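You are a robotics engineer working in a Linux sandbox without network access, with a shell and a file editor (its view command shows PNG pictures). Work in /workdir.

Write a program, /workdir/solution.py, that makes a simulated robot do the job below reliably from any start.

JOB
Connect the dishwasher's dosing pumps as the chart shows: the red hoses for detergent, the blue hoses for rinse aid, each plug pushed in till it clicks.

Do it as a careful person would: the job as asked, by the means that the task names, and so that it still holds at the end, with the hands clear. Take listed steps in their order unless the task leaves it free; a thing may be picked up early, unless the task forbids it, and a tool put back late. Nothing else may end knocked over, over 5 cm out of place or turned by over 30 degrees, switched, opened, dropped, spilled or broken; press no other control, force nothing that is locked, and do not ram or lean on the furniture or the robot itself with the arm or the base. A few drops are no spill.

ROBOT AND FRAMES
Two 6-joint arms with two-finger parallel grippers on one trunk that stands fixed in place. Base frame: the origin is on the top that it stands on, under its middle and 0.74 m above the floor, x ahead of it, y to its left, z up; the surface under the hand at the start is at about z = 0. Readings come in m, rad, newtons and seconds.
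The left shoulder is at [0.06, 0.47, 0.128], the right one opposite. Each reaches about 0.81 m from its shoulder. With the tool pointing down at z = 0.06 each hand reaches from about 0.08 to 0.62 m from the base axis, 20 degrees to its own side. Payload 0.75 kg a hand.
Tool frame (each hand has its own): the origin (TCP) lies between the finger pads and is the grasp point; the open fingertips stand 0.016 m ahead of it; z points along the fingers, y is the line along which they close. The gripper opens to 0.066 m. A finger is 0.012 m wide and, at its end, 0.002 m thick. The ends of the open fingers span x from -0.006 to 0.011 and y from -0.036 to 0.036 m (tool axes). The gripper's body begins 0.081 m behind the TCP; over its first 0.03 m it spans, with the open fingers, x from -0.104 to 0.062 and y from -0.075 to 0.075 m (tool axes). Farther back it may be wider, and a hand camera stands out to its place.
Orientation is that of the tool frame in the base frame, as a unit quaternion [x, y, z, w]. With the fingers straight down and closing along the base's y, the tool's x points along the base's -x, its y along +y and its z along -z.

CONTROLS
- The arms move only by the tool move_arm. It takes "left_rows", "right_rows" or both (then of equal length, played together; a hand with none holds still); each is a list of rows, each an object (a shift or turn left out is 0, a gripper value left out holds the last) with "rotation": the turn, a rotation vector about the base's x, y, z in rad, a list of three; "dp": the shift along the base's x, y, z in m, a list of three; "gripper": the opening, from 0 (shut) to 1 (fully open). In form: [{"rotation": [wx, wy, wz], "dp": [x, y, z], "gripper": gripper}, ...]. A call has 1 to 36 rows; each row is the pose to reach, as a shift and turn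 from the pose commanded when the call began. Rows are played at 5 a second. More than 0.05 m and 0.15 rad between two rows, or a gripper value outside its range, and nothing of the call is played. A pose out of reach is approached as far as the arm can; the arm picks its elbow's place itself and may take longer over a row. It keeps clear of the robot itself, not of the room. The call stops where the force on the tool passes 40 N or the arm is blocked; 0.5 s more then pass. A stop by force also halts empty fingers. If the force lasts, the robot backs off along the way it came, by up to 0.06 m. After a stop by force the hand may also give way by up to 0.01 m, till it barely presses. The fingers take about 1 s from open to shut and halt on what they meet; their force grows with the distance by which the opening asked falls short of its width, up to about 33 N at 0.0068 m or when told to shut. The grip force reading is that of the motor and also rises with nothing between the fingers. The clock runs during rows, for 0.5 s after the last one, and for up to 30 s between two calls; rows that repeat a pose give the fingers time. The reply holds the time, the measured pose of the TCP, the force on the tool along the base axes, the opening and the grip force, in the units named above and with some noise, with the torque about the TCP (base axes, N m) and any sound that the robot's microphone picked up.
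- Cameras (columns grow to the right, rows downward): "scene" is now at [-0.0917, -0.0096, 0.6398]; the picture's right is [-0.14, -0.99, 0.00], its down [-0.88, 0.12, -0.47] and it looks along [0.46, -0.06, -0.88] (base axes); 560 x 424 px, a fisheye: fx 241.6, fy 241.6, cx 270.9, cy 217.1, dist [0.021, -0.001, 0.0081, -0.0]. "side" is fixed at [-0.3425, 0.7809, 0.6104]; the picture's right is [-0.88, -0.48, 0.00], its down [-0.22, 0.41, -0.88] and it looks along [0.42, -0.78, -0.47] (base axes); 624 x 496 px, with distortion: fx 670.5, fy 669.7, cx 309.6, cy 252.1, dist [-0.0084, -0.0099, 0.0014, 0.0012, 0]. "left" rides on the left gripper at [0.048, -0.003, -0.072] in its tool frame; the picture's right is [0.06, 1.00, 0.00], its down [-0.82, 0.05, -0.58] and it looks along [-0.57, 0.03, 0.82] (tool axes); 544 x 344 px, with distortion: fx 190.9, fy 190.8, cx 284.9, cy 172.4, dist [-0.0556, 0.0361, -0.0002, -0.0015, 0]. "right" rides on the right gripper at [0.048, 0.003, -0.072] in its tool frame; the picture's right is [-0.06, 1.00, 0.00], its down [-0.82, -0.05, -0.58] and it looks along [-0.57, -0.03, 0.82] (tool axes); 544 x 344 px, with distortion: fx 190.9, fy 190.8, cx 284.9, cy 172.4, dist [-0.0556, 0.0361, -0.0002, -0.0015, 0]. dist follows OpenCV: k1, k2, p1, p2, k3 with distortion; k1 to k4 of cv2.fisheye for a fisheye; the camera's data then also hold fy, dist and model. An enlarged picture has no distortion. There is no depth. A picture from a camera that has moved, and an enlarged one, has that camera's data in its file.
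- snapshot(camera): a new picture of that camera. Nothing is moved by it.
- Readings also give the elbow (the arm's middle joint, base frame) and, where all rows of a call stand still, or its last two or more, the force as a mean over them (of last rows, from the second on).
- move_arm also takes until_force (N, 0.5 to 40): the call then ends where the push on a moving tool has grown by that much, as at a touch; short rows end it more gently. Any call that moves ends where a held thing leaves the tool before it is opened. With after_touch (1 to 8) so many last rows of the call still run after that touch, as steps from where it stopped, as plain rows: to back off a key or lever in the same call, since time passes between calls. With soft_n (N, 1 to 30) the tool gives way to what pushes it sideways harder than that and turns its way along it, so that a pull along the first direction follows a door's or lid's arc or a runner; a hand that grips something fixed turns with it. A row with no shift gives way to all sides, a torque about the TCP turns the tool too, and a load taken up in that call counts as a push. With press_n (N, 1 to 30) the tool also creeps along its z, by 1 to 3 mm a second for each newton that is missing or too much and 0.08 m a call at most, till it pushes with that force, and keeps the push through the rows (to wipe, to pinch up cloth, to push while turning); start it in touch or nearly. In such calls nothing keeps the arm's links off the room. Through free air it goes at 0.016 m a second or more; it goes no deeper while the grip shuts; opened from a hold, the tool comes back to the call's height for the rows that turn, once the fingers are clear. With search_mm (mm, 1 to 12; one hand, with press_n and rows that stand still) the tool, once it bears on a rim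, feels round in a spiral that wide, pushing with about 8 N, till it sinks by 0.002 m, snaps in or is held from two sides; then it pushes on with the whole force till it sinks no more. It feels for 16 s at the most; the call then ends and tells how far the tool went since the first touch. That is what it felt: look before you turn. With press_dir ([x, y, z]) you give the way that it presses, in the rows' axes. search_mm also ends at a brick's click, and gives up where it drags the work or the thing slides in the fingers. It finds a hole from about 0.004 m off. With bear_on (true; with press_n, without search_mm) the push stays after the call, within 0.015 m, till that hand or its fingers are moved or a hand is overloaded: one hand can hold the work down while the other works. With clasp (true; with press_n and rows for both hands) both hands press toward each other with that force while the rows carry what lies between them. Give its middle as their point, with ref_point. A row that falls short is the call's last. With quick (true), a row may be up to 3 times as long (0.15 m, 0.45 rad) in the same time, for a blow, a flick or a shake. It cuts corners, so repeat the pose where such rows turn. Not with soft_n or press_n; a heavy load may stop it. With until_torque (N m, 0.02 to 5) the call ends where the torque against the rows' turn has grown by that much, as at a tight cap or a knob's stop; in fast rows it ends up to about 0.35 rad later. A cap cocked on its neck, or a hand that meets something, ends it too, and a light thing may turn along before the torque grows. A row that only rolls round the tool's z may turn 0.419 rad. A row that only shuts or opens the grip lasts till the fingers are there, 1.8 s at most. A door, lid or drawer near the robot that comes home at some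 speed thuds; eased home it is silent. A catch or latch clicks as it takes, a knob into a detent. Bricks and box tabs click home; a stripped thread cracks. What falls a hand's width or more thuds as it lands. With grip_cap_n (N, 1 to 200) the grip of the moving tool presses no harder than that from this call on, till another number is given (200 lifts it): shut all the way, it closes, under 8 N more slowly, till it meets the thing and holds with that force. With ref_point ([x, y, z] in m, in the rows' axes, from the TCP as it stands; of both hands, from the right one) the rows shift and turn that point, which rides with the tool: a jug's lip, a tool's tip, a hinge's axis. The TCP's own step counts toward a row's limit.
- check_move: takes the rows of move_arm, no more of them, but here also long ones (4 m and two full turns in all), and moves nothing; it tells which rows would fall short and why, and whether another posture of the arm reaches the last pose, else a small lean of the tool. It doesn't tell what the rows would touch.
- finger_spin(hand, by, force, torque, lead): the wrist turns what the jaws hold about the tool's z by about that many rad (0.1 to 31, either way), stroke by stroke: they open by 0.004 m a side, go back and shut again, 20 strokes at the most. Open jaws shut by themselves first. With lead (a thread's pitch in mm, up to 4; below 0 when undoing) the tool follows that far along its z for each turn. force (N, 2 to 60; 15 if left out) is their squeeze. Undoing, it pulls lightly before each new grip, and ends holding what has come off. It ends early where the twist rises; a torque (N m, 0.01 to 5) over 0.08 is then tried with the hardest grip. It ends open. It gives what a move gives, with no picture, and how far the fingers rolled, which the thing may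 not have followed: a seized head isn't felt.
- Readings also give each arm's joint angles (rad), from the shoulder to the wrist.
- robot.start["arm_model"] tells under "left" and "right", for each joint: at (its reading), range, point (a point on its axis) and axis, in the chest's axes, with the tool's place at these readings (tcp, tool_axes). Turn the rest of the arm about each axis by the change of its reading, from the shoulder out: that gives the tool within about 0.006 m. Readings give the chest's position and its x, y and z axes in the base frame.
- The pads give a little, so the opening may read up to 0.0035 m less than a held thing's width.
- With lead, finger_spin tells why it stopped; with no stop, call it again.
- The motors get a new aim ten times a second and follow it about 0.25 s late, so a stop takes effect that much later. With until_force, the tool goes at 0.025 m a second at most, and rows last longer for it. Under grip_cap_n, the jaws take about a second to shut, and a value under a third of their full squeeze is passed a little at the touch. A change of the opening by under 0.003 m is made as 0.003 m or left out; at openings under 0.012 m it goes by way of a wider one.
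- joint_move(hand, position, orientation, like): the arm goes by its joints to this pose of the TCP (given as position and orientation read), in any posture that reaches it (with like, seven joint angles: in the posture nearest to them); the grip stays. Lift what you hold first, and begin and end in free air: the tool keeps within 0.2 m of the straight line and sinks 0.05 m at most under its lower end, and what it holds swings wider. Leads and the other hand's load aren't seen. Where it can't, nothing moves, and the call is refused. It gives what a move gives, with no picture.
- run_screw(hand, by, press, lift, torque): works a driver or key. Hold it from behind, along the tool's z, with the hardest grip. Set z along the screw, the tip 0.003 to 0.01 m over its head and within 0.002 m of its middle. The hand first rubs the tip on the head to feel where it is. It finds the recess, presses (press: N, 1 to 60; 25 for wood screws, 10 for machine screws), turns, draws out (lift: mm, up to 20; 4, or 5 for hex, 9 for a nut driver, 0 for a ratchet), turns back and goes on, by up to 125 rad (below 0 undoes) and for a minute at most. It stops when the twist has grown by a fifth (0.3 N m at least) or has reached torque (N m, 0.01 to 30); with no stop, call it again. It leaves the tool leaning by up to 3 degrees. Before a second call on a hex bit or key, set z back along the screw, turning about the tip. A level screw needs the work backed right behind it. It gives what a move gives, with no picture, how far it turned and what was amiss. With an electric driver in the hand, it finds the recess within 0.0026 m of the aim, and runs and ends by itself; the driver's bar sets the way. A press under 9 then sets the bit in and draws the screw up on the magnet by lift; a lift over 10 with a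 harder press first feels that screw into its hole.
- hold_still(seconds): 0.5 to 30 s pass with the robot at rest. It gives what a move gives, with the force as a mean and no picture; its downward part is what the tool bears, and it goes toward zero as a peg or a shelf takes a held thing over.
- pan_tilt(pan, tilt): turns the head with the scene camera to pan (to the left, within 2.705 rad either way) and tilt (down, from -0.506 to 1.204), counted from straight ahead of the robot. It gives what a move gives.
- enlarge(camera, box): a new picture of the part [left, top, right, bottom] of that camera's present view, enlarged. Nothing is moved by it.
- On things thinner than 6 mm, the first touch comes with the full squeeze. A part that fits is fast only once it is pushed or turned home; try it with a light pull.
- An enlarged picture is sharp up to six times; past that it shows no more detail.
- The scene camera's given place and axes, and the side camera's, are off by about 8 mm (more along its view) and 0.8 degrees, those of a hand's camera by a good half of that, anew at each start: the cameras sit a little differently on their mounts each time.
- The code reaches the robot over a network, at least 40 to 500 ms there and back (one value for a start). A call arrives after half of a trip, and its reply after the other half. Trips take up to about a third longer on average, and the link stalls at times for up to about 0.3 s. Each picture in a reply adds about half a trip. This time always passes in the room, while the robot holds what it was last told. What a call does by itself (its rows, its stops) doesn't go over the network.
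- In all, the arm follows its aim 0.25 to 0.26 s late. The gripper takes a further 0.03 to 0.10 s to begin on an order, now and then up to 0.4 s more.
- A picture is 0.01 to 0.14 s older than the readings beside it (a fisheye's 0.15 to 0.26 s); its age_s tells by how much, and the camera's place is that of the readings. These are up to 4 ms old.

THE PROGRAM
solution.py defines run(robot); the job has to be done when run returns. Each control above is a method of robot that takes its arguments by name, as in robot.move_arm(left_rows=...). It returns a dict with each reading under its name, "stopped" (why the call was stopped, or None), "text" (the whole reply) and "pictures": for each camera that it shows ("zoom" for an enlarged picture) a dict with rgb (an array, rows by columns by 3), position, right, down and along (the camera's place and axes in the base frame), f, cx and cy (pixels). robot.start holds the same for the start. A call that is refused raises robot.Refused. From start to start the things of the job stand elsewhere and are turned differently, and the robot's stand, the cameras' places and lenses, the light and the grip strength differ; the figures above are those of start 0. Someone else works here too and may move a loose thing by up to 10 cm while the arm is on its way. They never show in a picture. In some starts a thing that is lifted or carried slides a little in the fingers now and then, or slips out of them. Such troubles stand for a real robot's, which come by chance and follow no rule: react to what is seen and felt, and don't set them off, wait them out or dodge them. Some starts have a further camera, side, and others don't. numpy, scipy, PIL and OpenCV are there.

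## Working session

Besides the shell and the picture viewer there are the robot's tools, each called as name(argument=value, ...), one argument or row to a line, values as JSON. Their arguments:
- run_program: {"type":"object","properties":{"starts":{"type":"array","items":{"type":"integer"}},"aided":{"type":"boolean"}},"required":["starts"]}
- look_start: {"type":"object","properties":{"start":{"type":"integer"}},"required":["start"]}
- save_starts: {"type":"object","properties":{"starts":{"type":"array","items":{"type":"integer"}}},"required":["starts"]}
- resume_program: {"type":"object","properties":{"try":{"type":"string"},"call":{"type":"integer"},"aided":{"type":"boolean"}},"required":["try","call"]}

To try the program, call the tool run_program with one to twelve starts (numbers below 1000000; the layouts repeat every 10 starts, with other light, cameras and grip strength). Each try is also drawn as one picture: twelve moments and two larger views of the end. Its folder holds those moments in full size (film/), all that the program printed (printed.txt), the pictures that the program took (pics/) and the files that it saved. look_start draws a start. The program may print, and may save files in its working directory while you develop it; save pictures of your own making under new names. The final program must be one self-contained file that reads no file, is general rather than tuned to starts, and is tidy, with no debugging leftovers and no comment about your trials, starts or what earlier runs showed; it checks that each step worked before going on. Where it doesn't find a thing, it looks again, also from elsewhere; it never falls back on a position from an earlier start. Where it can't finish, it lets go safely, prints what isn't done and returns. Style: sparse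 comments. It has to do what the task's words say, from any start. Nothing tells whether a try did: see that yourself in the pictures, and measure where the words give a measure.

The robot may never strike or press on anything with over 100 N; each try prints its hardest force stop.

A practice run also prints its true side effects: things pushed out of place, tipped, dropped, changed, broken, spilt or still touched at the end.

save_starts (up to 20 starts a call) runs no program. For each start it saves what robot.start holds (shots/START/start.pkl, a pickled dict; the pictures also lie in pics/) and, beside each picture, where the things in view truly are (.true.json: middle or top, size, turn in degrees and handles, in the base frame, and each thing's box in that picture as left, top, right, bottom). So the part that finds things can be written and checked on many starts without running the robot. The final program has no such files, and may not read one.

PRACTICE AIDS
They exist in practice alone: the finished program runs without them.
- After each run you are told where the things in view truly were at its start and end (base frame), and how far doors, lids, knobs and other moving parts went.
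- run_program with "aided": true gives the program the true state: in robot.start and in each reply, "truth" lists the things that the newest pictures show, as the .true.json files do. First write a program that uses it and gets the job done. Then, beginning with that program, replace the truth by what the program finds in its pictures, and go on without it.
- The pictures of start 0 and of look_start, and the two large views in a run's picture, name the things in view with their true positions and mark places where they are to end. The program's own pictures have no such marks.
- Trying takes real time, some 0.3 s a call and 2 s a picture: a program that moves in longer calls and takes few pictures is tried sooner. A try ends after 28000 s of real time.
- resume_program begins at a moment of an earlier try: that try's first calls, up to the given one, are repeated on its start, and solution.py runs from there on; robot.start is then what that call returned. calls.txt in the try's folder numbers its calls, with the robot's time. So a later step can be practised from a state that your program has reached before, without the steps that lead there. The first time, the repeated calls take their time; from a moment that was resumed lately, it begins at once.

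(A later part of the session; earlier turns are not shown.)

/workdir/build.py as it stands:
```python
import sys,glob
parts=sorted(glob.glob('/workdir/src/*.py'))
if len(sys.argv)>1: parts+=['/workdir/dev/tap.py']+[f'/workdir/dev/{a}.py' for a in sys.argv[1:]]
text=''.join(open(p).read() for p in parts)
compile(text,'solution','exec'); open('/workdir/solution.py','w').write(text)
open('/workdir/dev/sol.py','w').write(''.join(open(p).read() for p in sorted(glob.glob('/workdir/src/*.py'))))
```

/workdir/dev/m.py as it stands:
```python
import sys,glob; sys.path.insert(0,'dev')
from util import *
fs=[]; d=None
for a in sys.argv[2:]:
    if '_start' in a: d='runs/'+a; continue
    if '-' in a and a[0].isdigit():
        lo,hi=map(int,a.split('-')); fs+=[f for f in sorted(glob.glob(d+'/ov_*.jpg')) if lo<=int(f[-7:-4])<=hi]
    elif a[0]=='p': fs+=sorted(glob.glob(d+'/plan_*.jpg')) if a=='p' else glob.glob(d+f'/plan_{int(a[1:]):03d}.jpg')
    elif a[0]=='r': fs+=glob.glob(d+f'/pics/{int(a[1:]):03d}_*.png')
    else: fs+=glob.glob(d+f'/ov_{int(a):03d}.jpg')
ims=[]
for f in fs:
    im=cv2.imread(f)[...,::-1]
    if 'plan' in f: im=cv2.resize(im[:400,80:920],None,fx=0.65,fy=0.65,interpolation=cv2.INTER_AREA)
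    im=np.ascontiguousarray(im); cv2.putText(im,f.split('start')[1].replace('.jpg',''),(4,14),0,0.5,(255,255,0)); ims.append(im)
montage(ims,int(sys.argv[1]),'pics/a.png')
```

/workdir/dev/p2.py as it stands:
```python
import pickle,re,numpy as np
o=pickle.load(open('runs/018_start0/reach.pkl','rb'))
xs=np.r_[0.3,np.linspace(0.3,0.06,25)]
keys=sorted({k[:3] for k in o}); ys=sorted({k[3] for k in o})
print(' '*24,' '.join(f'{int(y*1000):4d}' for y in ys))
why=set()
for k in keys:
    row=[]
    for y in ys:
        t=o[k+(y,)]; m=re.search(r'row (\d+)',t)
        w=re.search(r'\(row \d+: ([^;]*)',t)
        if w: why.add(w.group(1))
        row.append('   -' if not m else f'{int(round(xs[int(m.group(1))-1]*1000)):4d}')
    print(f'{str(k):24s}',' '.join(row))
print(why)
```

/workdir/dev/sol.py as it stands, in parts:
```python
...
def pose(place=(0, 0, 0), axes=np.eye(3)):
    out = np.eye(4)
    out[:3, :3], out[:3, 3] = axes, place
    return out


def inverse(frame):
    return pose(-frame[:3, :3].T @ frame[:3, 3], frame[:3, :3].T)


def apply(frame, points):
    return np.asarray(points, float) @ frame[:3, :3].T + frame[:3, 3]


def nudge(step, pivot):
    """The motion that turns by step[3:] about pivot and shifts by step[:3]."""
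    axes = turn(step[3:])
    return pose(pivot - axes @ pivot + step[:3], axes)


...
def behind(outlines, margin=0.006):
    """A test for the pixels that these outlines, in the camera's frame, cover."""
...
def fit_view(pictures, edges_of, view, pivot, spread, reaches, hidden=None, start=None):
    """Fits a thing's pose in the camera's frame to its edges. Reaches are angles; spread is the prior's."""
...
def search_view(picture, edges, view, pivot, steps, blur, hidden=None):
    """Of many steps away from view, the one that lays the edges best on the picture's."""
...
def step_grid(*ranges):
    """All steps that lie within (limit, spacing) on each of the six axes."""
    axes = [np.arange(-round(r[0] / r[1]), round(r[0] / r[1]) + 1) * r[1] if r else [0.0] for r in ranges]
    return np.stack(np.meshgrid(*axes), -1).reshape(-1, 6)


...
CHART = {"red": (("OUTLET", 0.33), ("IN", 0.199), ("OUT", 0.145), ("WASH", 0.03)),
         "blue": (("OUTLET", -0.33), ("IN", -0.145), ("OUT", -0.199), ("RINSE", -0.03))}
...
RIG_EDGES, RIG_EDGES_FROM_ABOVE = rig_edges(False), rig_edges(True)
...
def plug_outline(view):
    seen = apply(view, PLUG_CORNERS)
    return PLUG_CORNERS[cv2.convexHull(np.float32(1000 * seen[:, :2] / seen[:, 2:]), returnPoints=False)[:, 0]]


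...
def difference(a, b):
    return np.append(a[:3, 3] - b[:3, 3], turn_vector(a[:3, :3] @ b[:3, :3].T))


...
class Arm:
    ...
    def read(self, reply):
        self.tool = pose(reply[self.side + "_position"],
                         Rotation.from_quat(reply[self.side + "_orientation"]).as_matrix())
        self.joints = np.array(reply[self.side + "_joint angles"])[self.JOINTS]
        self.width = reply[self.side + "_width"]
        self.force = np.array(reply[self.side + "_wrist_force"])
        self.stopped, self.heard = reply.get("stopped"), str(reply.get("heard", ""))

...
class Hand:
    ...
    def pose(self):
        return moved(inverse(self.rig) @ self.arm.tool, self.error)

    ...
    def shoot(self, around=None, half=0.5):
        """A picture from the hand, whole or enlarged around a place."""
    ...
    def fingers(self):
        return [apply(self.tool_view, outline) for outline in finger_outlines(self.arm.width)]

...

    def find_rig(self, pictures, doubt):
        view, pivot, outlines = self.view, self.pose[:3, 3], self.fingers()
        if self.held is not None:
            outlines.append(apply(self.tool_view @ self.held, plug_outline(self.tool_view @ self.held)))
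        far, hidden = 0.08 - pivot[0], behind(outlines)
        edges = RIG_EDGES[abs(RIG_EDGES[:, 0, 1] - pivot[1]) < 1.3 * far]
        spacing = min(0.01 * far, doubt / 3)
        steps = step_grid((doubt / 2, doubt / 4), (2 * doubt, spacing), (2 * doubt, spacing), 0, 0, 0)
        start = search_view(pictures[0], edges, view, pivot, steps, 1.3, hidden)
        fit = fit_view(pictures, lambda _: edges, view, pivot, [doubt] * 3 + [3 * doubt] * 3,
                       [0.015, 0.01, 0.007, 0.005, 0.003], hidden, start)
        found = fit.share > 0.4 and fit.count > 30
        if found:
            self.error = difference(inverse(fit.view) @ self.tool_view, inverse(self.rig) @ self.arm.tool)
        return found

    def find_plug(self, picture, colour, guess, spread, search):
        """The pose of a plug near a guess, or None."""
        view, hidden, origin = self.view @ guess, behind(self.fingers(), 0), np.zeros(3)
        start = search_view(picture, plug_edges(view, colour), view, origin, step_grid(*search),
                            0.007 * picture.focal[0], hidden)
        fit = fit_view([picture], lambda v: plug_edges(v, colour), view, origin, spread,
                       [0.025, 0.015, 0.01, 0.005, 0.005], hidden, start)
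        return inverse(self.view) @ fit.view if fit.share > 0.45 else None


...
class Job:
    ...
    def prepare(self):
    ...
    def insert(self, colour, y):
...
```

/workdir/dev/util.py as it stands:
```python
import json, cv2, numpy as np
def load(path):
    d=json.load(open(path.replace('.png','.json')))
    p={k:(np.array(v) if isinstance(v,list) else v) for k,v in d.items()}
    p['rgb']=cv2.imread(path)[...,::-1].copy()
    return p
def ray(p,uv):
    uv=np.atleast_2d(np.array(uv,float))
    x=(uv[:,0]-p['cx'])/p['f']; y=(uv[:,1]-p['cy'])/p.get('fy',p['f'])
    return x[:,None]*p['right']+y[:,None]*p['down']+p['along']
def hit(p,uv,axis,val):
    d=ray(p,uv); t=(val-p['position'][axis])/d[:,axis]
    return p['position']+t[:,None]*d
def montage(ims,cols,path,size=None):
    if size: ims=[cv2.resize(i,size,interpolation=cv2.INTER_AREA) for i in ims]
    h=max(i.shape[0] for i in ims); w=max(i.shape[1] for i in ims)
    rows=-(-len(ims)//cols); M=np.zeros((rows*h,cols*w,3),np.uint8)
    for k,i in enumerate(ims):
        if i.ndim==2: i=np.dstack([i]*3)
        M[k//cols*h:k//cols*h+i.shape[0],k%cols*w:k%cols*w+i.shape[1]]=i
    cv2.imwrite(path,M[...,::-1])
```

run_program(
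  starts=[0],
)

```text
start 0: the program ran to its end; ended at 24 s after 252 calls; force stops 0; side effects: none; picture: runs/018_start0/film.png
truly, at the start (base frame, m): red hose middle [0.1, 0.283, 0.004]; red hose plug middle [0.201, 0.345, 0.007], turned -76.0 degrees; red hose plug middle [0.219, 0.275, 0.007], turned -76.0 degrees; red hose middle [0.081, 0.16, 0.004]; red hose plug middle [0.199, 0.17, 0.007], turned -103.0 degrees; red hose plug middle [0.183, 0.1, 0.007], turned -103.0 degrees; blue hose middle [0.122, -0.278, 0.004]; blue hose plug middle [0.24, -0.293, 0.007], turned -115.0 degrees; blue hose plug middle [0.209, -0.359, 0.007], turned -115.0 degrees; blue hose middle [0.134, 0.043, 0.004]; blue hose plug middle [0.25, 0.07, 0.007], turned -94.0 degrees; blue hose plug middle [0.244, -0.001, 0.007], turned -94.0 degrees
truly, at the end (base frame, m): red hose middle [0.1, 0.283, 0.004]; red hose plug middle [0.201, 0.345, 0.007], turned -76.0 degrees; red hose plug middle [0.219, 0.275, 0.007], turned -76.0 degrees; red hose middle [0.081, 0.16, 0.004]; red hose plug middle [0.199, 0.17, 0.007], turned -103.0 degrees; red hose plug middle [0.183, 0.1, 0.007], turned -103.0 degrees; blue hose middle [0.122, -0.278, 0.004]; blue hose plug middle [0.24, -0.293, 0.007], turned -115.0 degrees; blue hose plug middle [0.209, -0.359, 0.007], turned -115.0 degrees; blue hose middle [0.134, 0.043, 0.004]; blue hose plug middle [0.25, 0.07, 0.007], turned -94.0 degrees; blue hose plug middle [0.244, -0.001, 0.007], turned -94.0 degrees
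```

```bash
cd /workdir && python3 dev/p2.py
```

```text
                          300  320  340  360  380  400  420
(0.015, -15, (0, 0))       60  140  160  170  180  180  180
(0.015, -15, (0, 10))       -   90  150  170  180  180  180
(0.015, -15, (0, 20))       -   70  140  160  170  170  180
(0.015, -15, (0, 30))       -    -  130  160  170  170  170
(0.015, -15, (30, 0))     100  140  180  200  200  210  200
(0.015, -15, (30, 10))     60  130  160  180  200  200  200
(0.015, -15, (30, 20))      -  100  140  170  180  190  190
(0.015, -15, (30, 30))      -   60  130  160  180  190  190
(0.015, 10, (0, 0))        90  160  190  200  200  220  230
(0.015, 10, (0, 10))        -  140  180  190  200  210  220
(0.015, 10, (0, 20))        -   90  160  190  200  200  220
(0.015, 10, (0, 30))        -    -  140  170  190  200  210
(0.015, 10, (30, 0))       70  140  180  210  220  220  220
(0.015, 10, (30, 10))       -   90  160  190  210  220  220
(0.015, 10, (30, 20))       -   70  140  180  200  210  210
(0.015, 10, (30, 30))       -    -  130  160  190  200  210
(0.015, 35, (0, 0))       180  210  220  230  230  250  260
(0.015, 35, (0, 10))      120  190  210  210  230  250  260
(0.015, 35, (0, 20))        -  120  190  210  210  240  260
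(0.015, 35, (0, 30))        -  100  180  200  210  240  250
(0.015, 35, (30, 0))        -  140  210  240  250  250  250
(0.015, 35, (30, 10))       -   80  160  220  230  240  240
(0.015, 35, (30, 20))       -    -  130  190  210  230  230
(0.015, 35, (30, 30))       -    -  130  170  200  220  230
(0.048, 30, (0, 0))       100  170  200  210  210  210  210
(0.048, 30, (0, 10))        -  130  170  190  190  200  200
(0.048, 30, (0, 20))        -  100  160  180  190  190  190
(0.048, 30, (0, 30))        -   70  140  170  180  210  230
(0.048, 35, (0, 0))       110  180  200  210  220  240  250
(0.048, 35, (0, 10))        -  150  190  200  210  240  250
(0.048, 35, (0, 20))        -  100  160  180  200  230  250
(0.048, 35, (0, 30))        -   80  150  170  180  230  250
(0.048, 45, (0, 0))       110  180  210  220  240  260  260
(0.048, 45, (0, 10))        -  170  200  210  230  250  260
(0.048, 45, (0, 20))        -  130  180  200  230  250  260
(0.048, 45, (0, 30))        -   90  160  180  230  250  260
{"the arm would meet the robot's body"}
```

```bash
cd /workdir && sed -n 25,175p runs/015_start2/dbg.txt | grep -vE "plugs|trace" | sed -E 's/ sd \[[^]]*\]\[[^]]*\]//; s/ +/ /g; s/go right //' | cut -c1-150 | awk '!/plug \[/ || /truth/' | head -150
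```

```text
[29] plug [-82.8 -68.6 9.6][ 0. -0.2 11.5]truth [0.216, -0.049, 0.007] 11.0 90 (share 0.85 n 113)
[30] [-92.4 -70.5 26.4] miss [ 0.8 -1.2 1.1] F [1.1 3.3 5.2] True 
[31] plug [-82.5 -68.7 9.2][ 0.2 -0.2 11.4]truth [0.216, -0.049, 0.007] 11.0 90 (share 0.88 n 114)
[33] [-92.1 -70.7 21. ] miss [ 0.2 0.1 -1.2] F [-1.9 6.5 -2.2] True 
[35] plug [-82.6 -67.3 9.1][ 0.1 -0.2 12.2]truth [0.216, -0.048, 0.007] 12.0 90 (share 0.77 n 44)
[35] grip True 0.0136 [-0.8 0. 0.7][-0.3 -0.1 0.4]
[35] PICK True
[37] [-62.9 -30. 51.1] miss [-0.9 3.1 0. ] F [ 0.2 -1.5 -6.7] True tip [-30.9 3.2 -0.1]
[38] plug [-55.1 -26.4 39.9][ 0.5 0.1 -0. ]truth [0.243, -0.007, 0.038] 0.0 90 (share 0.91 n 52)
[38] grip True 0.0136 [-0.9 0. 0.9][-0.3 -0.1 0.4]
[39] rig True [ 7.7 -9.2 0.3 20.2 -2. -18.9] (share 0.61 n 62) tip [-32. 2.3 -0.8]
[42] [-46.8 -30. 51. ] miss [-0.3 -0.4 -0.7] F [ 3.1 13.7 -3.6] True tip [-14.2 -0.4 -0.6]
[43] plug [-38.4 -30.3 39.3][-0.2 -0.2 0.2]truth [0.261, -0.009, 0.038] -1.0 91 (share 0.82 n 45)
[43] grip True 0.0136 [-0.9 0. 0.9][-0.4 -0.1 0.4]
[44] rig True [ 8. -8.8 0.1 20.1 -1.9 -18.6] (share 0.58 n 50) tip [-14.1 0.1 -0.9]
[48] [-34.8 -30.1 51. ] miss [0.6 0.4 1.2] F [ -1.9 -12.4 -2.1] True tip [-1.3 0.2 1.4]
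[49] [-31.1 -30.1 51. ] miss [-1.2 1.1 1.1] F [ -2.6 -10. -0.8] True tip [0.5 1.2 1. ]
[50] [-29.3 -30.1 51. ] miss [-2.1 2.3 -0.1] F [ -4.8 -13.2 2. ] True tip [ 1.4 2.5 -0.2]
[51] [-28.4 -30.1 52. ] miss [-2.2 0.9 0.3] F [-3.1 -1.3 -8.2] True tip [2.2 0.8 1.2]
[52] [-27.6 -29.1 50.5] miss [-2.5 -0.2 0.6] F [-6.9 2.1 7.9] True tip [2.7 0.7 0. ]
[53] [-27.1 -31.1 50.5] miss [-2.9 1.5 0.4] F [-6.9 13.9 -1. ] True tip [ 2.8 0.7 -0.2]
[58] [-46.8 -30.1 51. ] miss [0.5 1.8 1.6] F [ -1.1 -17. 0.2] True tip [-13.5 1.8 1.7]
[59] plug [-38.1 -28.3 41.6][ 0.1 -0.6 -0.8]truth [0.261, -0.007, 0.041] -2.0 91 (share 0.91 n 49)
[59] grip True 0.0136 [-1.2 -0. 1.2][-0.4 -0.6 -0.5]
[60] rig True [ 8. -8.7 0.2 19.9 -1.8 -18.6] (share 0.61 n 44) tip [-14.1 1.6 2. ]
[62] [-34.4 -30.1 50.7] miss [0.2 0.1 0.4] F [ -4. -10.4 -2.9] True tip [-1.7 0.1 0.4]
[63] [-31.1 -30.1 50.7] miss [ 0.2 -0.1 -0.1] F [ -3.4 -11.4 1.3] True tip [ 1.4 0. -0.2]
[64] [-27.9 -30.1 50.7] miss [-2.6 0.7 0.3] F [ -7.1 -20.9 1.9] True tip [1.8 0.5 0.2]
[65] [-27.5 -30.1 51.7] miss [-1.8 -0.3 0.1] F [-0.3 15.3 -0.4] True tip [ 3. -0.3 1. ]
[66] [-26.3 -29.1 50.2] miss [-2.3 -1.1 1.4] F [-11.2 -18.2 6.6] True tip [ 3.7 -0.1 0.8]
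[67] [-25.6 -31.1 50.2] miss [-2.1 0.9 0.4] F [-9.5 1.3 11.3] True tip [ 4.6 -0.1 -0.1]
[68] press [ 6.1 -0.1 -1. ] [-14.4 -18.2 6.4] 
[69] press [ 8.4 -0.5 -1.1] [-14.3 -5.6 5.6] 
[70] press [ 8.5 -0.6 -1.1] [-20.1 -18.3 3.1] 
[71] press [ 8.6 -0.5 -1.2] [-24.9 -19.8 3.3] 
[72] press [ 8.7 -0.6 -1.2] [-28.8 -17.1 2.9] 
[73] press [ 8.8 -0.6 -1.2] [-31.7 -7.2 6.3] 
[74] press [ 9.1 -0.6 -1.3] [-33.8 -10.6 5.7] 
[75] press [ 9.2 -0.5 -1.2] [-38. -9.3 5.8] 
[75] PUSH False
[79] [-46.4 -30.1 50.7] miss [-0.9 -0.4 0.2] F [ 0.4 -2.9 2.6] True tip [-14.9 -0.2 0. ]
[80] plug None (share 0.43 n 27)
[80] grip False 0.0136 [-1.2 -0. 1.2][-0.4 -0.6 -0.5]
[80] INSERT False
[81] [-88.4 -30.2 28.1] miss [2.8 0.1 4.2] F [0.4 5.1 5.3] True tip [-53.1 0. -18.1]
[82] [-88.4 -30.2 20.1] miss [ 1. -0.4 -0. ] F [0.2 5.4 6.9] True tip [-55. -0.4 -30.6]
[84] [-99.4 -30.8 49.7] miss [-0.5 2.2 -3.6] F [ 0.8 -1.1 -7.9] True 
[85] [-107.6 -481.6 300. ] miss [-0.4 2.4 14.3] F [ 1.2 1.9 -9.8] True 
[87] CHOOSE ('blue', '[-76. -30. 7.4][0. 0. 0.]', -0.03)
[89] [-85.7 -30. 49.2] miss [ 2.2 0.1 -1.5] F [ 1.1 1.7 -7.4] True 
[90] plug [-77.6 -29.7 8.2][-0.1 -0. 3.5]truth [0.222, -0.009, 0.007] 3.0 90 (share 0.73 n 97)
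[93] [-87.3 -30.3 25. ] miss [-0.1 -1. -1.7] F [ 1.2 4.8 -2.7] True 
[94] plug [-77.3 -29.7 8.3][0. 0.2 3.5]truth [0.222, -0.009, 0.007] 3.0 90 (share 0.85 n 109)
[96] [-87. -30.3 20.1] miss [-0.2 -0.1 -0.1] F [ -0.2 -14.6 1. ] True 
[98] plug [-77.3 -29.6 8.6][0. 0.4 3.6]truth [0.222, -0.009, 0.008] 3.0 90 (share 0.93 n 53)
[98] grip True 0.0136 [-0.2 -0. 0.1][ 0.1 0.3 -0.2]
[98] PICK True
[100] [-63.6 -30. 51.7] miss [-0.8 1. 0.3] F [-0.5 -4.4 2.7] True tip [-30.9 0.8 0.2]
[101] plug [-55. -28.9 40.2][-0.1 0.1 -0.2]truth [0.244, -0.008, 0.04] -1.0 90 (share 0.94 n 53)
[101] grip True 0.0136 [-0.2 -0. 0.1][ 0.1 0.3 -0.2]
[102] rig True [ 8.2 -9. 0.8 20.7 -0.2 -15.7] (share 0.62 n 62) tip [-30.8 0.9 0.7]
[104] [-47.6 -30. 51.6] miss [-0.3 -0.6 -1.1] F [ -2.5 -15.8 0.5] True tip [-14.3 -0.6 -1.2]
[105] plug [-38.3 -30.5 38.6][-0.1 0.2 0.1]truth [0.26, -0.01, 0.037] -1.0 90 (share 0.97 n 54)
[105] grip True 0.0136 [-0.2 -0. 0.1][ 0.1 0.3 -0.2]
[106] rig True [ 8.4 -8.9 0.3 20.2 -0.1 -15.6] (share 0.59 n 52) tip [-14.1 -0.3 -1.9]
[110] [-35.6 -30. 51.6] miss [-2. -0.2 -1. ] F [0.6 5.9 0. ] True tip [-4. -0.2 -1.1]
[111] [-34.6 -30. 51.6] miss [0.6 1. 1.4] F [ -3.1 -12.4 -1.4] True tip [-0.5 1. 1.4]
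[112] [-31.1 -30. 51.6] miss [-0.3 -0.4 -0.7] F [-1.3 6.1 7. ] True tip [ 2.3 -0.1 -0.5]
[113] [-28.3 -30. 52.6] miss [-3. -0.1 -1.5] F [ -7. -20.2 2.3] True tip [ 2.3 -0.1 -0.5]
[114] [-28.3 -29. 51.1] miss [-2.9 -1. 0. ] F [-11.1 -23.9 3.4] True tip [ 2.3 -0.2 -0.7]
[115] [-28.3 -31. 51.1] miss [-2.8 1.1 0. ] F [-5.3 10.5 1.1] True tip [ 2.4 -0.1 -0.8]
[119] [-47.6 -30. 51.6] miss [-0.3 -1.3 -0.2] F [ 2.3 19.8 -4.3] True tip [-14.3 -1.3 -0.1]
[120] plug [-38.4 -31.3 39.6][-0.2 -0.2 -0. ]truth [0.26, -0.011, 0.039] -1.0 91 (share 0.96 n 53)
[120] grip True 0.0136 [-0.3 -0. 0.2][ 0. 0.2 -0.4]
[121] rig True [ 8.3 -8.2 0.3 20.2 -0.1 -15.3] (share 0.63 n 51) tip [-14.5 -0.6 -0.3]
[125] [-35.5 -30. 51.6] miss [-0.6 -1.2 -1.2] F [-0.1 3.1 3.2] True tip [-2.7 -1.3 -1.3]
[126] [-33.1 -30. 51.6] miss [-0.3 1. -0.3] F [ -2.8 -15.5 1.5] True tip [-0. 1.1 -0.4]
[127] [-30.5 -30. 51.6] miss [-0.5 -0.2 -0.3] F [ 2.3 19.7 -2.6] True tip [ 2.5 -0.3 -0.2]
[128] [-27.9 -30. 52.6] miss [-1.7 0.6 0.5] F [ -4.3 -11.4 -9.1] True tip [3.7 0.3 1.2]
[129] [-26.8 -29. 51.1] miss [-2.5 -0.8 1. ] F [-3.4 3.8 8.2] True tip [4.2 0.1 0.6]
[130] press [ 5.4 -0.1 0.6] [-7. -0.9 5.5] 
[131] press [ 9. -0.2 0.7] [-7.5 6.4 5.7] 
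[132] press [ 9.9 -0.3 0.7] [-12.5 -11.2 0.5] 
[133] press [10.7 -0. 0.6] [-16.5 -10.4 1.6] 
[134] press [11.3 -0.3 0.5] [-21.3 -14.1 -0.4] 
[135] press [15.9 -0.4 0.8] [-22.8 -6.1 2.1] snap 
[135] PUSH True
[136] INSERT True
[138] [-29.7 -30.4 82.4] miss [-0.5 1.2 -2.3] F [ 0.2 -2. -8.1] True 
[139] [-107.6 -481.6 300. ] miss [ 1.2 2.6 15. ] F [ 1.1 2.2 -9. ] True 
[141] CHOOSE ('blue', '[ -49. -146. 7.4][ 0. 0. -24.]', -0.199)
[143] [ -57.9 -142.1 49.2] miss [-1.2 0.3 -2.2] F [-0.5 -1.5 -6.9] True 
[144] plug [ -52.6 -144.8 7.7][ 0.6 0.7 -24.1]truth [0.249, -0.125, 0.008] -24.0 90 (share 0.75 n 100)
[146] [ -61.4 -141. 24.7] miss [-0.1 -1.2 -1.6] F [-0.1 4.7 5.5] True 
[147] plug [ -52. -144.8 7.1][ 1. 0.8 -24. ]truth [0.249, -0.125, 0.008] -24.0 90 (share 0.82 n 106)
[148] [ -60.7 -141.1 19. ] miss [ 0.5 -0.3 0.3] F [0.5 5. 5.3] True 
[150] plug [ -51.8 -144.8 7.4][ 1.3 1. -23.8]truth [0.249, -0.125, 0.008] -24.0 90 (share 0.86 n 52)
[150] grip True 0.0136 [-0.3 -0. 0.8][ 0.2 0.4 -0.2]
[150] PICK True
[151] [ -63.5 -199. 51. ] miss [-1.1 -0.2 2.9] F [0.3 3.4 6.2] True tip [-31.1 -0.2 3. ]
[152] plug [ -54.3 -199.3 42.6][ 0.9 0.8 -0.6]truth [0.245, -0.179, 0.043] -1.0 91 (share 0.55 n 34)
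[152] grip True 0.0136 [ 0.9 -0.1 0.5][ 0.4 1.3 -0.7]
[153] rig True [ 9.9 -8.5 1.5 16.7 1.8 -6.3] (share 0.89 n 53) tip [-28.7 -0.6 3.3]
[156] [ -48.9 -199. 51.1] miss [ 0.8 -0.2 0. ] F [ 1.2 12.8 -4.5] True tip [-13.2 -0.3 0.1]
[157] plug [ -38.2 -198.9 39.8][ 0. -0.2 -0.7]truth [0.26, -0.178, 0.039] -1.0 92 (share 0.70 n 40)
[157] grip True 0.0136 [0.4 0. 0.6][ 0.4 1.2 -1.3]
[158] rig True [10. -8.2 1.3 17.5 1.9 -6.3] (share 0.95 n 36) tip [-14.1 0.1 -0.4]
[161] [ -36.3 -199.2 51. ] miss [-0. 0.3 -0.5] F [ 5.1 11.6 -4.7] True tip [-2. 0.4 -0.3]
[162] [ -33.3 -199.2 51. ] miss [ 0.3 -0.7 0.1] F [-3.8 -6.5 -3.1] True tip [ 1.3 -0.9 0. ]
[163] [ -30. -199.2 51. ] miss [ 0.1 -0.8 0.7] F [-5.2 -8.7 1.5] True tip [ 4.4 -0.7 0.7]
[164] press [ 5.5 -0.4 0.5] [ -6.7 -13.2 1.9] 
[165] press [ 6.1 -0.6 0.6] [-9.3 -7.1 -0.8] 
[166] press [ 8.4 -0.6 0.8] [-9.7 -7.7 -1.7] 
[167] press [ 9.6 -0.5 1. ] [-11.8 -5.6 -2.9] 
[168] press [10.7 -0.7 0.8] [-14.3 -0.8 -1.2] 
[169] press [11.7 -0.6 0.9] [-15.3 5.8 0.9] 
[170] press [16.1 -0.7 1. ] [-11.6 6.5 -5.2] snap 
[170] PUSH True
[171] INSERT True
[173] [ -30.3 -200.1 81.9] miss [ 1.2 -0.5 -2. ] F [ 1.5 -1.4 -9.9] True 
[174] [-107.6 -481.6 300. ] miss [-0.3 2.4 7.8] F [ 0.9 3. -8.9] True 
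[176] CHOOSE ('blue', '[-126. -308. 7.4][ 0. 0. 12.]', -0.33)
[177] [-135.5 -310. 49.2] miss [ 0.1 -2.7 0.3] F [0.1 1.7 8. ] True 
[178] plug [-126.8 -309.1 7.8][-0.1 0.2 12.4]truth [0.174, -0.288, 0.007] 12.0 90 (share 0.85 n 113)
[182] [-136.2 -311.2 24.7] miss [ 1.5 0.7 -1. ] F [0.5 3.9 1.5] True 
[183] plug [-126.1 -308.9 7.8][ 0. 0.3 12.3]truth [0.174, -0.288, 0.007] 12.0 90 (share 0.86 n 111)
[187] [-135.6 -311. 19.7] miss [0.9 0. 3.6] F [-0.1 4.3 4.4] True 
[189] plug [-126.4 -308.8 8.1][-0. 0.4 12.6]truth [0.174, -0.288, 0.007] 12.0 90 (share 0.96 n 58)
[189] grip True 0.0136 [-1.4 -0. -2.8][ 0.2 -0. -0.2]
[189] PICK True
[190] [ -62.3 -329.9 54.6] miss [-2.9 1.7 1.8] F [-2.5 2.8 7.7] True tip [-33. 1.9 1.6]
```

```bash
cd /workdir && python3 - <<'E'
import pickle,numpy as np
L=pickle.load(open('runs/015_start2/log.pkl','rb'))
for i in list(range(59,81))+list(range(125,137)):
    T=[t for t in L[i][2].get('truth',[]) if 'plug' in t['name'] and abs(t['centre'][1]+0.01)<0.02]
    print(i,L[i][0],[(t['centre'],t['yaw'],t['tilt']) for t in T],L[i][2].get('right_width'),L[i][2].get('right_finger_force'))
print(L[60][2]['truth'][0])
E
python3 dev/m.py 3 015_start2 59 60 80 105 106 152 153 157 158
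```

```text
59 enlarge [([0.261, -0.007, 0.041], -92.0, 91)] None None
60 enlarge [([0.261, -0.007, 0.041], -92.0, 91)] None None
61 move_arm [([0.272, -0.011, 0.037], -91.0, 91)] 0.0136 33.0
62 move_arm [([0.273, -0.009, 0.039], -91.0, 91)] 0.0136 32.8
63 move_arm [([0.276, -0.009, 0.039], -90.0, 91)] 0.0136 32.9
64 move_arm [([0.277, -0.009, 0.039], -91.0, 91)] 0.0136 33.7
65 move_arm [([0.278, -0.009, 0.04], -91.0, 91)] 0.0136 33.5
66 move_arm [([0.279, -0.009, 0.04], -91.0, 91)] 0.0136 32.6
67 move_arm [([0.279, -0.009, 0.039], -92.0, 92)] 0.0138 33.0
68 move_arm [([0.281, -0.01, 0.038], -93.0, 95)] 0.0138 32.9
69 move_arm [([0.283, -0.01, 0.038], -93.0, 95)] 0.0136 32.2
70 move_arm [([0.283, -0.01, 0.038], -93.0, 95)] 0.0136 33.1
71 move_arm [([0.283, -0.01, 0.038], -93.0, 95)] 0.0136 33.1
72 move_arm [([0.283, -0.009, 0.038], -93.0, 95)] 0.0136 32.5
73 move_arm [([0.283, -0.009, 0.038], -93.0, 95)] 0.0136 33.2
74 move_arm [([0.284, -0.009, 0.038], -93.0, 95)] 0.0136 33.4
75 move_arm [([0.284, -0.009, 0.038], -94.0, 95)] 0.0136 32.5
76 move_arm [([0.284, -0.009, 0.038], -94.0, 95)] 0.0136 33.1
77 move_arm [([0.261, -0.009, 0.037], -93.0, 95)] 0.0136 33.6
78 move_arm [([0.26, -0.01, 0.041], -92.0, 95)] 0.0136 33.1
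79 move_arm [([0.26, -0.009, 0.039], -92.0, 95)] 0.0136 33.2
80 enlarge [([0.26, -0.009, 0.039], -92.0, 95)] None None
125 move_arm [([0.272, -0.011, 0.038], -91.0, 91)] 0.0136 33.0
126 move_arm [([0.274, -0.009, 0.038], -90.0, 91)] 0.0136 32.9
127 move_arm [([0.277, -0.01, 0.039], -91.0, 91)] 0.0136 33.5
128 move_arm [([0.278, -0.009, 0.04], -91.0, 90)] 0.0136 33.1
129 move_arm [([0.279, -0.01, 0.04], -91.0, 91)] 0.0136 33.2
130 move_arm [([0.28, -0.01, 0.039], -91.0, 91)] 0.0136 32.4
131 move_arm [([0.284, -0.01, 0.039], -91.0, 92)] 0.0136 33.1
132 move_arm [([0.284, -0.01, 0.039], -91.0, 92)] 0.0136 33.3
133 move_arm [([0.285, -0.01, 0.04], -91.0, 91)] 0.0136 33.2
134 move_arm [([0.286, -0.01, 0.04], -91.0, 91)] 0.0136 33.2
135 move_arm [([0.29, -0.01, 0.04], -91.0, 91)] 0.0136 33.5
136 move_arm [([0.29, -0.01, 0.04], -90.0, 91)] 0.0136 33.1
{'name': 'red hose', 'centre': [-0.013, 0.224, 0.004], 'corners': [[-0.088, 0.227, 0.002], [-0.07, 0.183, 0.003], [0.084, 0.207, 0.007], [0.07, 0.278, 0.007]], 'top_z': 0.007}
```

View /workdir/pics/a.png

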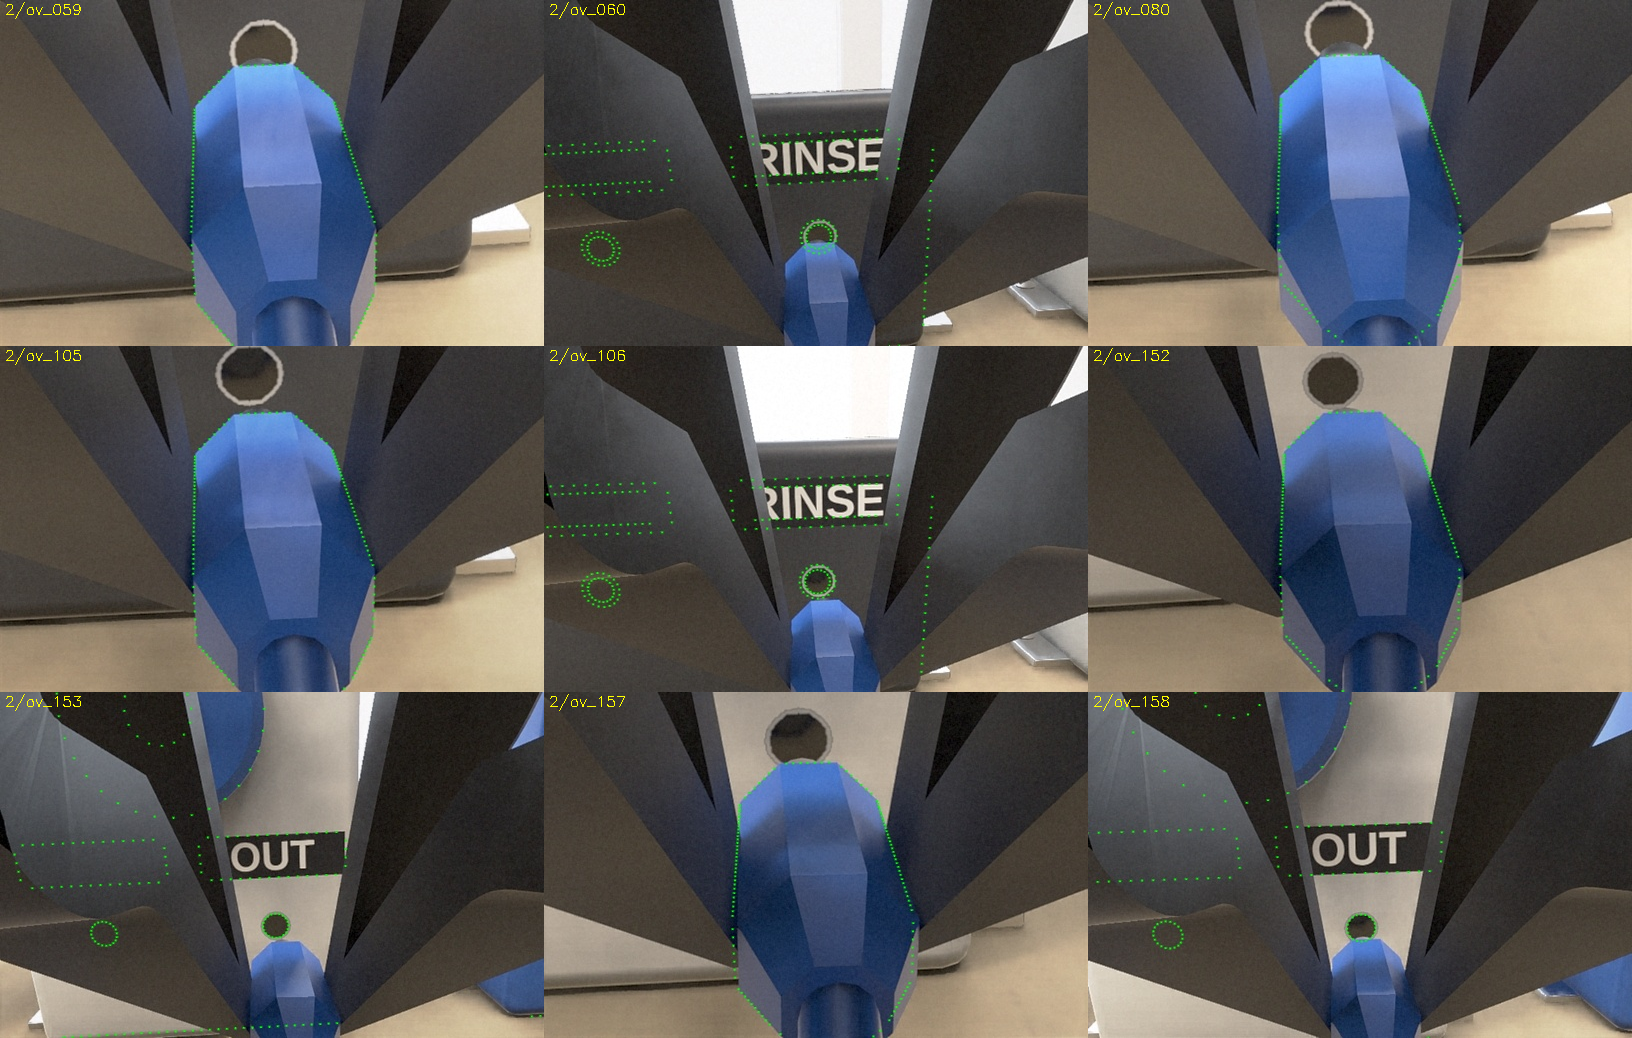

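```bash
cd /workdir && grep -l -E "press_n|search_mm" dev/*.py; grep -n -E "press_n|search_mm" dev/t*.py | cut -c1-260; grep -l -E "press_n|search_mm" runs/*/calls.txt; cat dev/k3.py | head -30; cat dev/t7.py
```

```text
import sys,pickle; sys.path.insert(0,'dev')
from sol import *
np.set_printoptions(precision=2,suppress=True,linewidth=200)
def table(run,side):
    L=pickle.load(open(run+'/log.pkl','rb'))
    class R: pass
    r=R(); r.start=L[0][2]; A=Arm(r,side); D=[]; ep=0
    for n,kw,rep in L[1:]:
        if side+'_rows' not in kw: continue
        rows=kw[side+'_rows']
        A.aim=moved(A.aim,np.r_[rows[-1]['dp'],rows[-1]['rotation']]); A.read(rep); Jm=A.jacobian(A.joints)
        if rep['stopped']: A.aim=A.tool; ep+=1; continue
        D.append(dict(l1=A.lead(),W=np.r_[rep[side+'_wrist_force'],rep[side+'_torque']],J=Jm,p=A.tool[:3,3],ep=ep,tool=A.tool,q=A.joints))
    return D
if __name__=='__main__':
  D=[d for d in table(sys.argv[1],'left') if d['p'][0]>0.245 and d['p'][2]<0.06 and d['ep']==0]
  for d in D[-12:]: print(d['l1']*1000,d['W'],d['J'][:3].T@d['W'][:3])
  print(D[-1]['J'])
  a=np.array([np.linalg.inv(d['J'].T)[:3]*d['l1'] for d in D]); f=np.array([d['W'][:3] for d in D])
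  a=(a-a.mean(0)).reshape(-1,6); b=(f-f.mean(0)).ravel(); k=np.linalg.lstsq(a,b,rcond=None)[0]; print(k,(a@k-b).std(),b.std())
  l=np.array([d['l1'] for d in D]); tau=np.array([d['J'][:3].T@d['W'][:3] for d in D])
  print([np.polyfit(l[:,j],tau[:,j],1)[0].round() for j in range(6)])
import sys,pickle,time; sys.path.insert(0,'dev')
from util import montage
from rigm import overlay
from bundle import *
np.set_printoptions(precision=1,suppress=True,linewidth=160)
P0,mounts,groups=pickle.load(open('dev/rigfit.pkl','rb'))
P={k:v/1000 for k,v in dict(can=330,pump=172,pp=27,bp=30,lz=62,lw=22,lh=6.4,lx=0,wz=112,ww=44,wh=25,ux=12.8,uR=8,hz=101,hx=9,hR=26,tx=35.2,tz=132.3,tw=45,th=15,
   rc=3.5,rp=4,rb=3.5,oc=4.5,ob=4.5,zc=0,zp=0,zb=0,xc=1,xp=1,xb=1,bw=60,sx=3,txh=4.5,txz=62,blz=62,blw=22,blh=6.4,canx=0,blockx=0,bh=72).items()}
def rect(c,u,v,step,nu,nv):
    c=np.array(c,float)
    return np.concatenate([seg(c+a-b,c+a+b,unit(a),step,n) for a,b,n in ((u,v,nv),(-u,v,nv),(v,u,nu),(-v,u,nu))])
def rmodel(P,arg,view=None):
    E=[]
    for s,c in ((1,RED),(-1,BLUE)):
        if arg not in (0,s): continue
        can=s*P['can']; pump=s*P['pump']; b=s*P['bp']
        E.append(rect([P['canx'],can,P['wz']],P['ww']*Y,P['wh']*Z,c-WHITE,24,14))
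        for y,f,x,u in ((can,c,P['canx'],'c'),(pump+P['pp'],WHITE,0,'p'),(pump-P['pp'],WHITE,0,'p')):
            E.append(rect([x,y,P['lz']],P['lw']*Y,P['lh']*Z,f-DARK,14,4))
            E.append(ring_edges(np.array([x,y,0.04]),P['r'+u],GREY-DARK,20))
        E.append(ring_edges(np.array([P['canx'],can,0.04]),P['oc'],c-GREY,20))
        x=P['blockx']
        E.append(ring_edges(np.array([x,b,0.04]),P['rb'],GREY-DARK,20))
        E.append(ring_edges(np.array([x,b,0.04]),P['ob'],DARK-GREY,20))
        E.append(rect([x,b,P['blz']],P['blw']*Y,P['blh']*Z,GREY-DARK,14,4))
        for k in (1,-1): E.append(seg([x,b-0.018,P['txz']+k*P['txh']],[x,b+0.018,P['txz']+k*P['txh']],k*Z,DARK-WHITE,18))
        E.append(ring_edges(np.array([-P['ux'],pump,P['hz']]),P['uR'],c-GREY,16))
        E.append(ring_edges(np.array([-P['hx'],pump,P['hz']]),P['hR'],WHITE-c,32))
        for y,w,f,u in ((can,0.045,c,'c'),(pump,0.05,WHITE,'p'),(s*0.028,0.027,DARK,'b')):
            E.append(seg([0.001,y-w,P['z'+u]],[0.001,y+w,P['z'+u]],-Z,TABLE-f,int(w*600)))
        E.append(seg([0.003,s*P['bw'],0.005],[0.003,s*P['bw'],0.065],s*Y,TABLE-DARK,20))
        if arg==0: E.append(rect([P['tx'],pump,P['tz']],P['tw']*Y,P['th']*X,WHITE-c,24,8))
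    return np.concatenate(E)
if __name__=='__main__':
  G2=[]; logs={s:pickle.load(open(f'runs/009_start{s}/log.pkl','rb'))[1] for s in (0,13,17,8,26,35)}
  for G in groups:
    s,t=G['name']; v=G['view']@nudge(G['step'],G['pivot']); v[:3,3]*=0.9885; v=v@pose([0,0,-0.00046])
    if t=='scene':
        G2.append(dict(name=G['name'],shots=[(Picture(p),0) for p in logs[s][0][2][1:4]],view=v,pivot=np.zeros(3),spread=G['spread'],step=np.zeros(6))); continue
    ps=[[Picture(p) for p in l[2]] for l in logs[s] if l[0]==t]; ps=min(ps,key=lambda p:abs(p[0].camera-G['cam']).sum())
    tv=G['tv']; hand_read=G['cam']@tv; hand=inverse(v)@tv; sg=1 if 'left' in t else -1
    if abs(hand[1,3])<0.08:
        if 'pick' in t: continue
        hand=pose(hand_read[:3,3]+off,E@hand_read[:3,:3]); v=tv@inverse(hand)
    off=hand[:3,3]-hand_read[:3,3]; E=hand[:3,:3]@hand_read[:3,:3].T
    if hand[0,3]>-0.02: continue
    g=dict(name=G['name']+(round(hand[1,3],2),),shots=[(p,sg) for p in ps],view=v,pivot=hand[:3,3],spread=[0.006]*3+[0.015]*3,step=np.zeros(6),hidden=behind_fingers(tv,0.0661),read=hand_read,tv=tv)
    if abs(hand[1,3])<0.08: g['step']=search_view(ps[0],rmodel(P,sg),v,g['pivot'],step_grid((0.006,0.003),(0.008,0.001),(0.008,0.001),0,0,0),1.2,g['hidden'])
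    G2.append(g)
  bundle(G2,rmodel,P,[],[0.015,0.01,0.005],verbose=False)
  free=[k for k in P if k not in 'can pump lx xc xp xb sx bh'.split()]
  P=bundle(G2,rmodel,P,free,[0.01]*2+[0.005]*3+[0.003]*2)
  for G in G2:
    if 'tv' in G:
        hand=inverse(G['view']@nudge(G['step'],G['pivot']))@G['tv']
        print(G['name'],(hand[:3,3]-G['read'][:3,3]+[0.3,0.02,0])*1000,np.degrees(turn_vector(hand[:3,:3]@G['read'][:3,:3].T)),'sd',G['sd'][:3]*1000,np.round(G['score']))
  B=[G for G in G2 if 'tv' in G and abs(G['name'][2])<0.08]
  montage([overlay(G['shots'][1][0],G['view']@nudge(G['step'],G['pivot']),rmodel(P,G['shots'][0][1]))[::-1,::-1] for G in B[:9]],3,'pics/a.png')
```

```bash
cd /workdir && cat > dev/replay.py <<'E'
import sys,pickle,glob; sys.path.insert(0,'/workdir/dev')
from util import load
class Replay:
    class Refused(Exception): pass
    def __init__(s,d):
        s.L=pickle.load(open(d+'/log.pkl','rb')); fs=sorted(glob.glob(d+'/pics/*.png'))
        s.start=dict(s.L[0][2],pictures={f.split('_')[-1][:-4]:load(f) for f in fs if '/000_' in f})
        fs=[f for f in fs if '/000_' not in f]; s.i=0
        s.pics=dict(zip([i for i,l in enumerate(s.L) if l[0] in('snapshot','enlarge')],fs))
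    def reply(s,i):
        r=dict(s.L[i][2])
        if i in s.pics: r['pictures']={s.pics[i].split('_')[-1][:-4]:load(s.pics[i])}
        return r
    def __getattr__(s,name):
        def call(**kw):
            s.i+=1; assert s.L[s.i][0]==name,(s.i,name,s.L[s.i][0]); s.last=s.reply(s.i); return s.last
        return call
E
python3 - <<'E'
import re
p='/workdir/src/d_hand.py'; s=open(p).read()
a=s.index('    def find_rig('); b=s.index('    def find_plug(')
s=s[:a]+'''    def find_rig(self, pictures, around, doubt):
        """Fits the rig near a point on it, and corrects the hand's pose by that."""
        view, tcp, outlines = self.view, self.pose[:3, 3], self.fingers()
        if self.held is not None:
            outlines.append(apply(self.tool_view @ self.held, plug_outline(self.tool_view @ self.held)))
        hidden, far = behind(outlines), 0.08 - tcp[0]
        edges = RIG_EDGES[abs(RIG_EDGES[:, 0, 1] - tcp[1]) < 1.3 * far]
        reaches, start = [0.015, 0.01, 0.007, 0.005, 0.003], None
        if doubt > 0.005:
            near = edges[abs(edges[:, 0, 1] - around[1]) < 0.06][::2]
            shifts = step_grid((0.04, 0.01), (0.06, 0.003), (0.04, 0.003), 0, 0, 0)
            turns = step_grid((0.008, 0.004), (0.003, 0.003), (0.003, 0.003), (0.12, 0.02), (0.1, 0.05), (0.15, 0.03))
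            for some, steps in ((near, shifts), (edges[::3], turns)):
                view = view @ nudge(search_view(pictures[0], some, view, around, steps, 2, hidden), around)
            reaches = [0.03, 0.03, 0.02, 0.02, 0.015] + reaches
        else:
            steps = step_grid((doubt / 2, doubt / 4), *[(2 * doubt, min(0.01 * far, doubt / 3))] * 2, 0, 0, 0)
            start = search_view(pictures[0], edges, view, tcp, steps, 1.3, hidden)
        fit = fit_view(pictures, lambda _: edges, view, tcp, [doubt] * 3 + [3 * doubt] * 3, reaches, hidden, start)
        found = fit.share > 0.4 and fit.count > 25
        if found:
            self.error = difference(inverse(fit.view) @ self.tool_view, inverse(self.rig) @ self.arm.tool)
        return found

'''+s[b:]
open(p,'w').write(s)
E
python3 build.py; cat > dev/l1.py <<'E'
import sys,time; sys.path.insert(0,'dev')
import sol; from sol import *; from replay import Replay
np.set_printoptions(precision=1,suppress=True,linewidth=200)
_f=sol.fit_view; LAST={}
def fv(*a,**k): LAST['f']=_f(*a,**k); return LAST['f']
sol.fit_view=fv
rng=np.random.default_rng(0)
for s in (0,1,2,5):
    r=Replay(f'runs/015_start{s}'); j=Job(r); j.prepare()
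    for c,i in (('red',11),('blue',18)):
        h=j.hands[c]; h.arm.read(r.reply(i)); r.i=i; y=np.mean([y for _,y in CHART[c][1:3]]); around=np.array([0,y,0.065])
        ps=[h.shoot(),h.shoot(around,0.6)]; t=time.time(); ok=h.find_rig(ps,around,0.02); e0=h.error.copy()
        print(s,c,ok,e0*1000,round(LAST['f'].share,2),round(time.time()-t,1),end=' | ')
        for k in range(6):
            h.error=e0+rng.normal(size=6)*[0.012,0.015,0.008,0.04,0.04,0.05]; ok=h.find_rig(ps,around,0.02)
            print(f"{LAST['f'].share:.2f}/{np.linalg.norm((h.error-e0)[:3])*1000:.1f}",end=' ')
        print()
E
python3 dev/l1.py
```

```text
0 red True [ 9.5  7.1  1.5 12.1 11.8 20.8] 0.6 1.4 | 0.60/0.3 0.63/0.4 0.60/0.1 0.62/0.3 0.61/0.3 0.60/0.0 
0 blue True [  2.9  -2.4  -4.1  14.2  47.1 -24.5] 0.59 1.5 | 0.59/0.2 0.59/0.5 0.59/0.2 0.59/0.1 0.58/0.6 0.59/0.1 
1 red True [  4.7  13.    0.8 -36.   18.8 116.8] 0.61 1.5 | 0.61/0.2 0.63/0.3 0.62/0.0 0.62/0.2 0.62/0.2 0.62/0.0 
1 blue True [ 10.5  -4.3  -2.    6.7  24.6 -55.5] 0.63 1.4 | 0.63/0.0 0.64/0.4 0.63/0.3 0.63/0.0 0.63/0.0 0.63/0.1 
2 red True [ 12.6 -15.8   7.1 -12.  -83.    7. ] 0.59 1.3 | 0.59/0.0 0.59/0.0 0.59/0.0 0.59/0.0 0.59/0.3 0.59/0.0 
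2 blue True [  8.7  -7.8   0.1  21.4 -24.1 -25.7] 0.65 1.3 | 0.64/0.3 0.65/0.0 0.64/0.4 0.65/0.0 0.64/0.5 0.65/0.0 
5 red True [17.7 12.5 -5.6 -2.3 35.2 50. ] 0.62 1.4 | 0.61/0.1 0.61/0.1 0.62/0.1 0.62/0.1 0.62/0.2 0.63/0.1 
5 blue True [ 18.3 -16.8  -5.2 -36.2  71.9 -44.9] 0.63 1.4 | 0.64/0.8 0.63/0.0 0.63/0.1 0.64/0.8 0.64/0.4 0.64/0.3 
```

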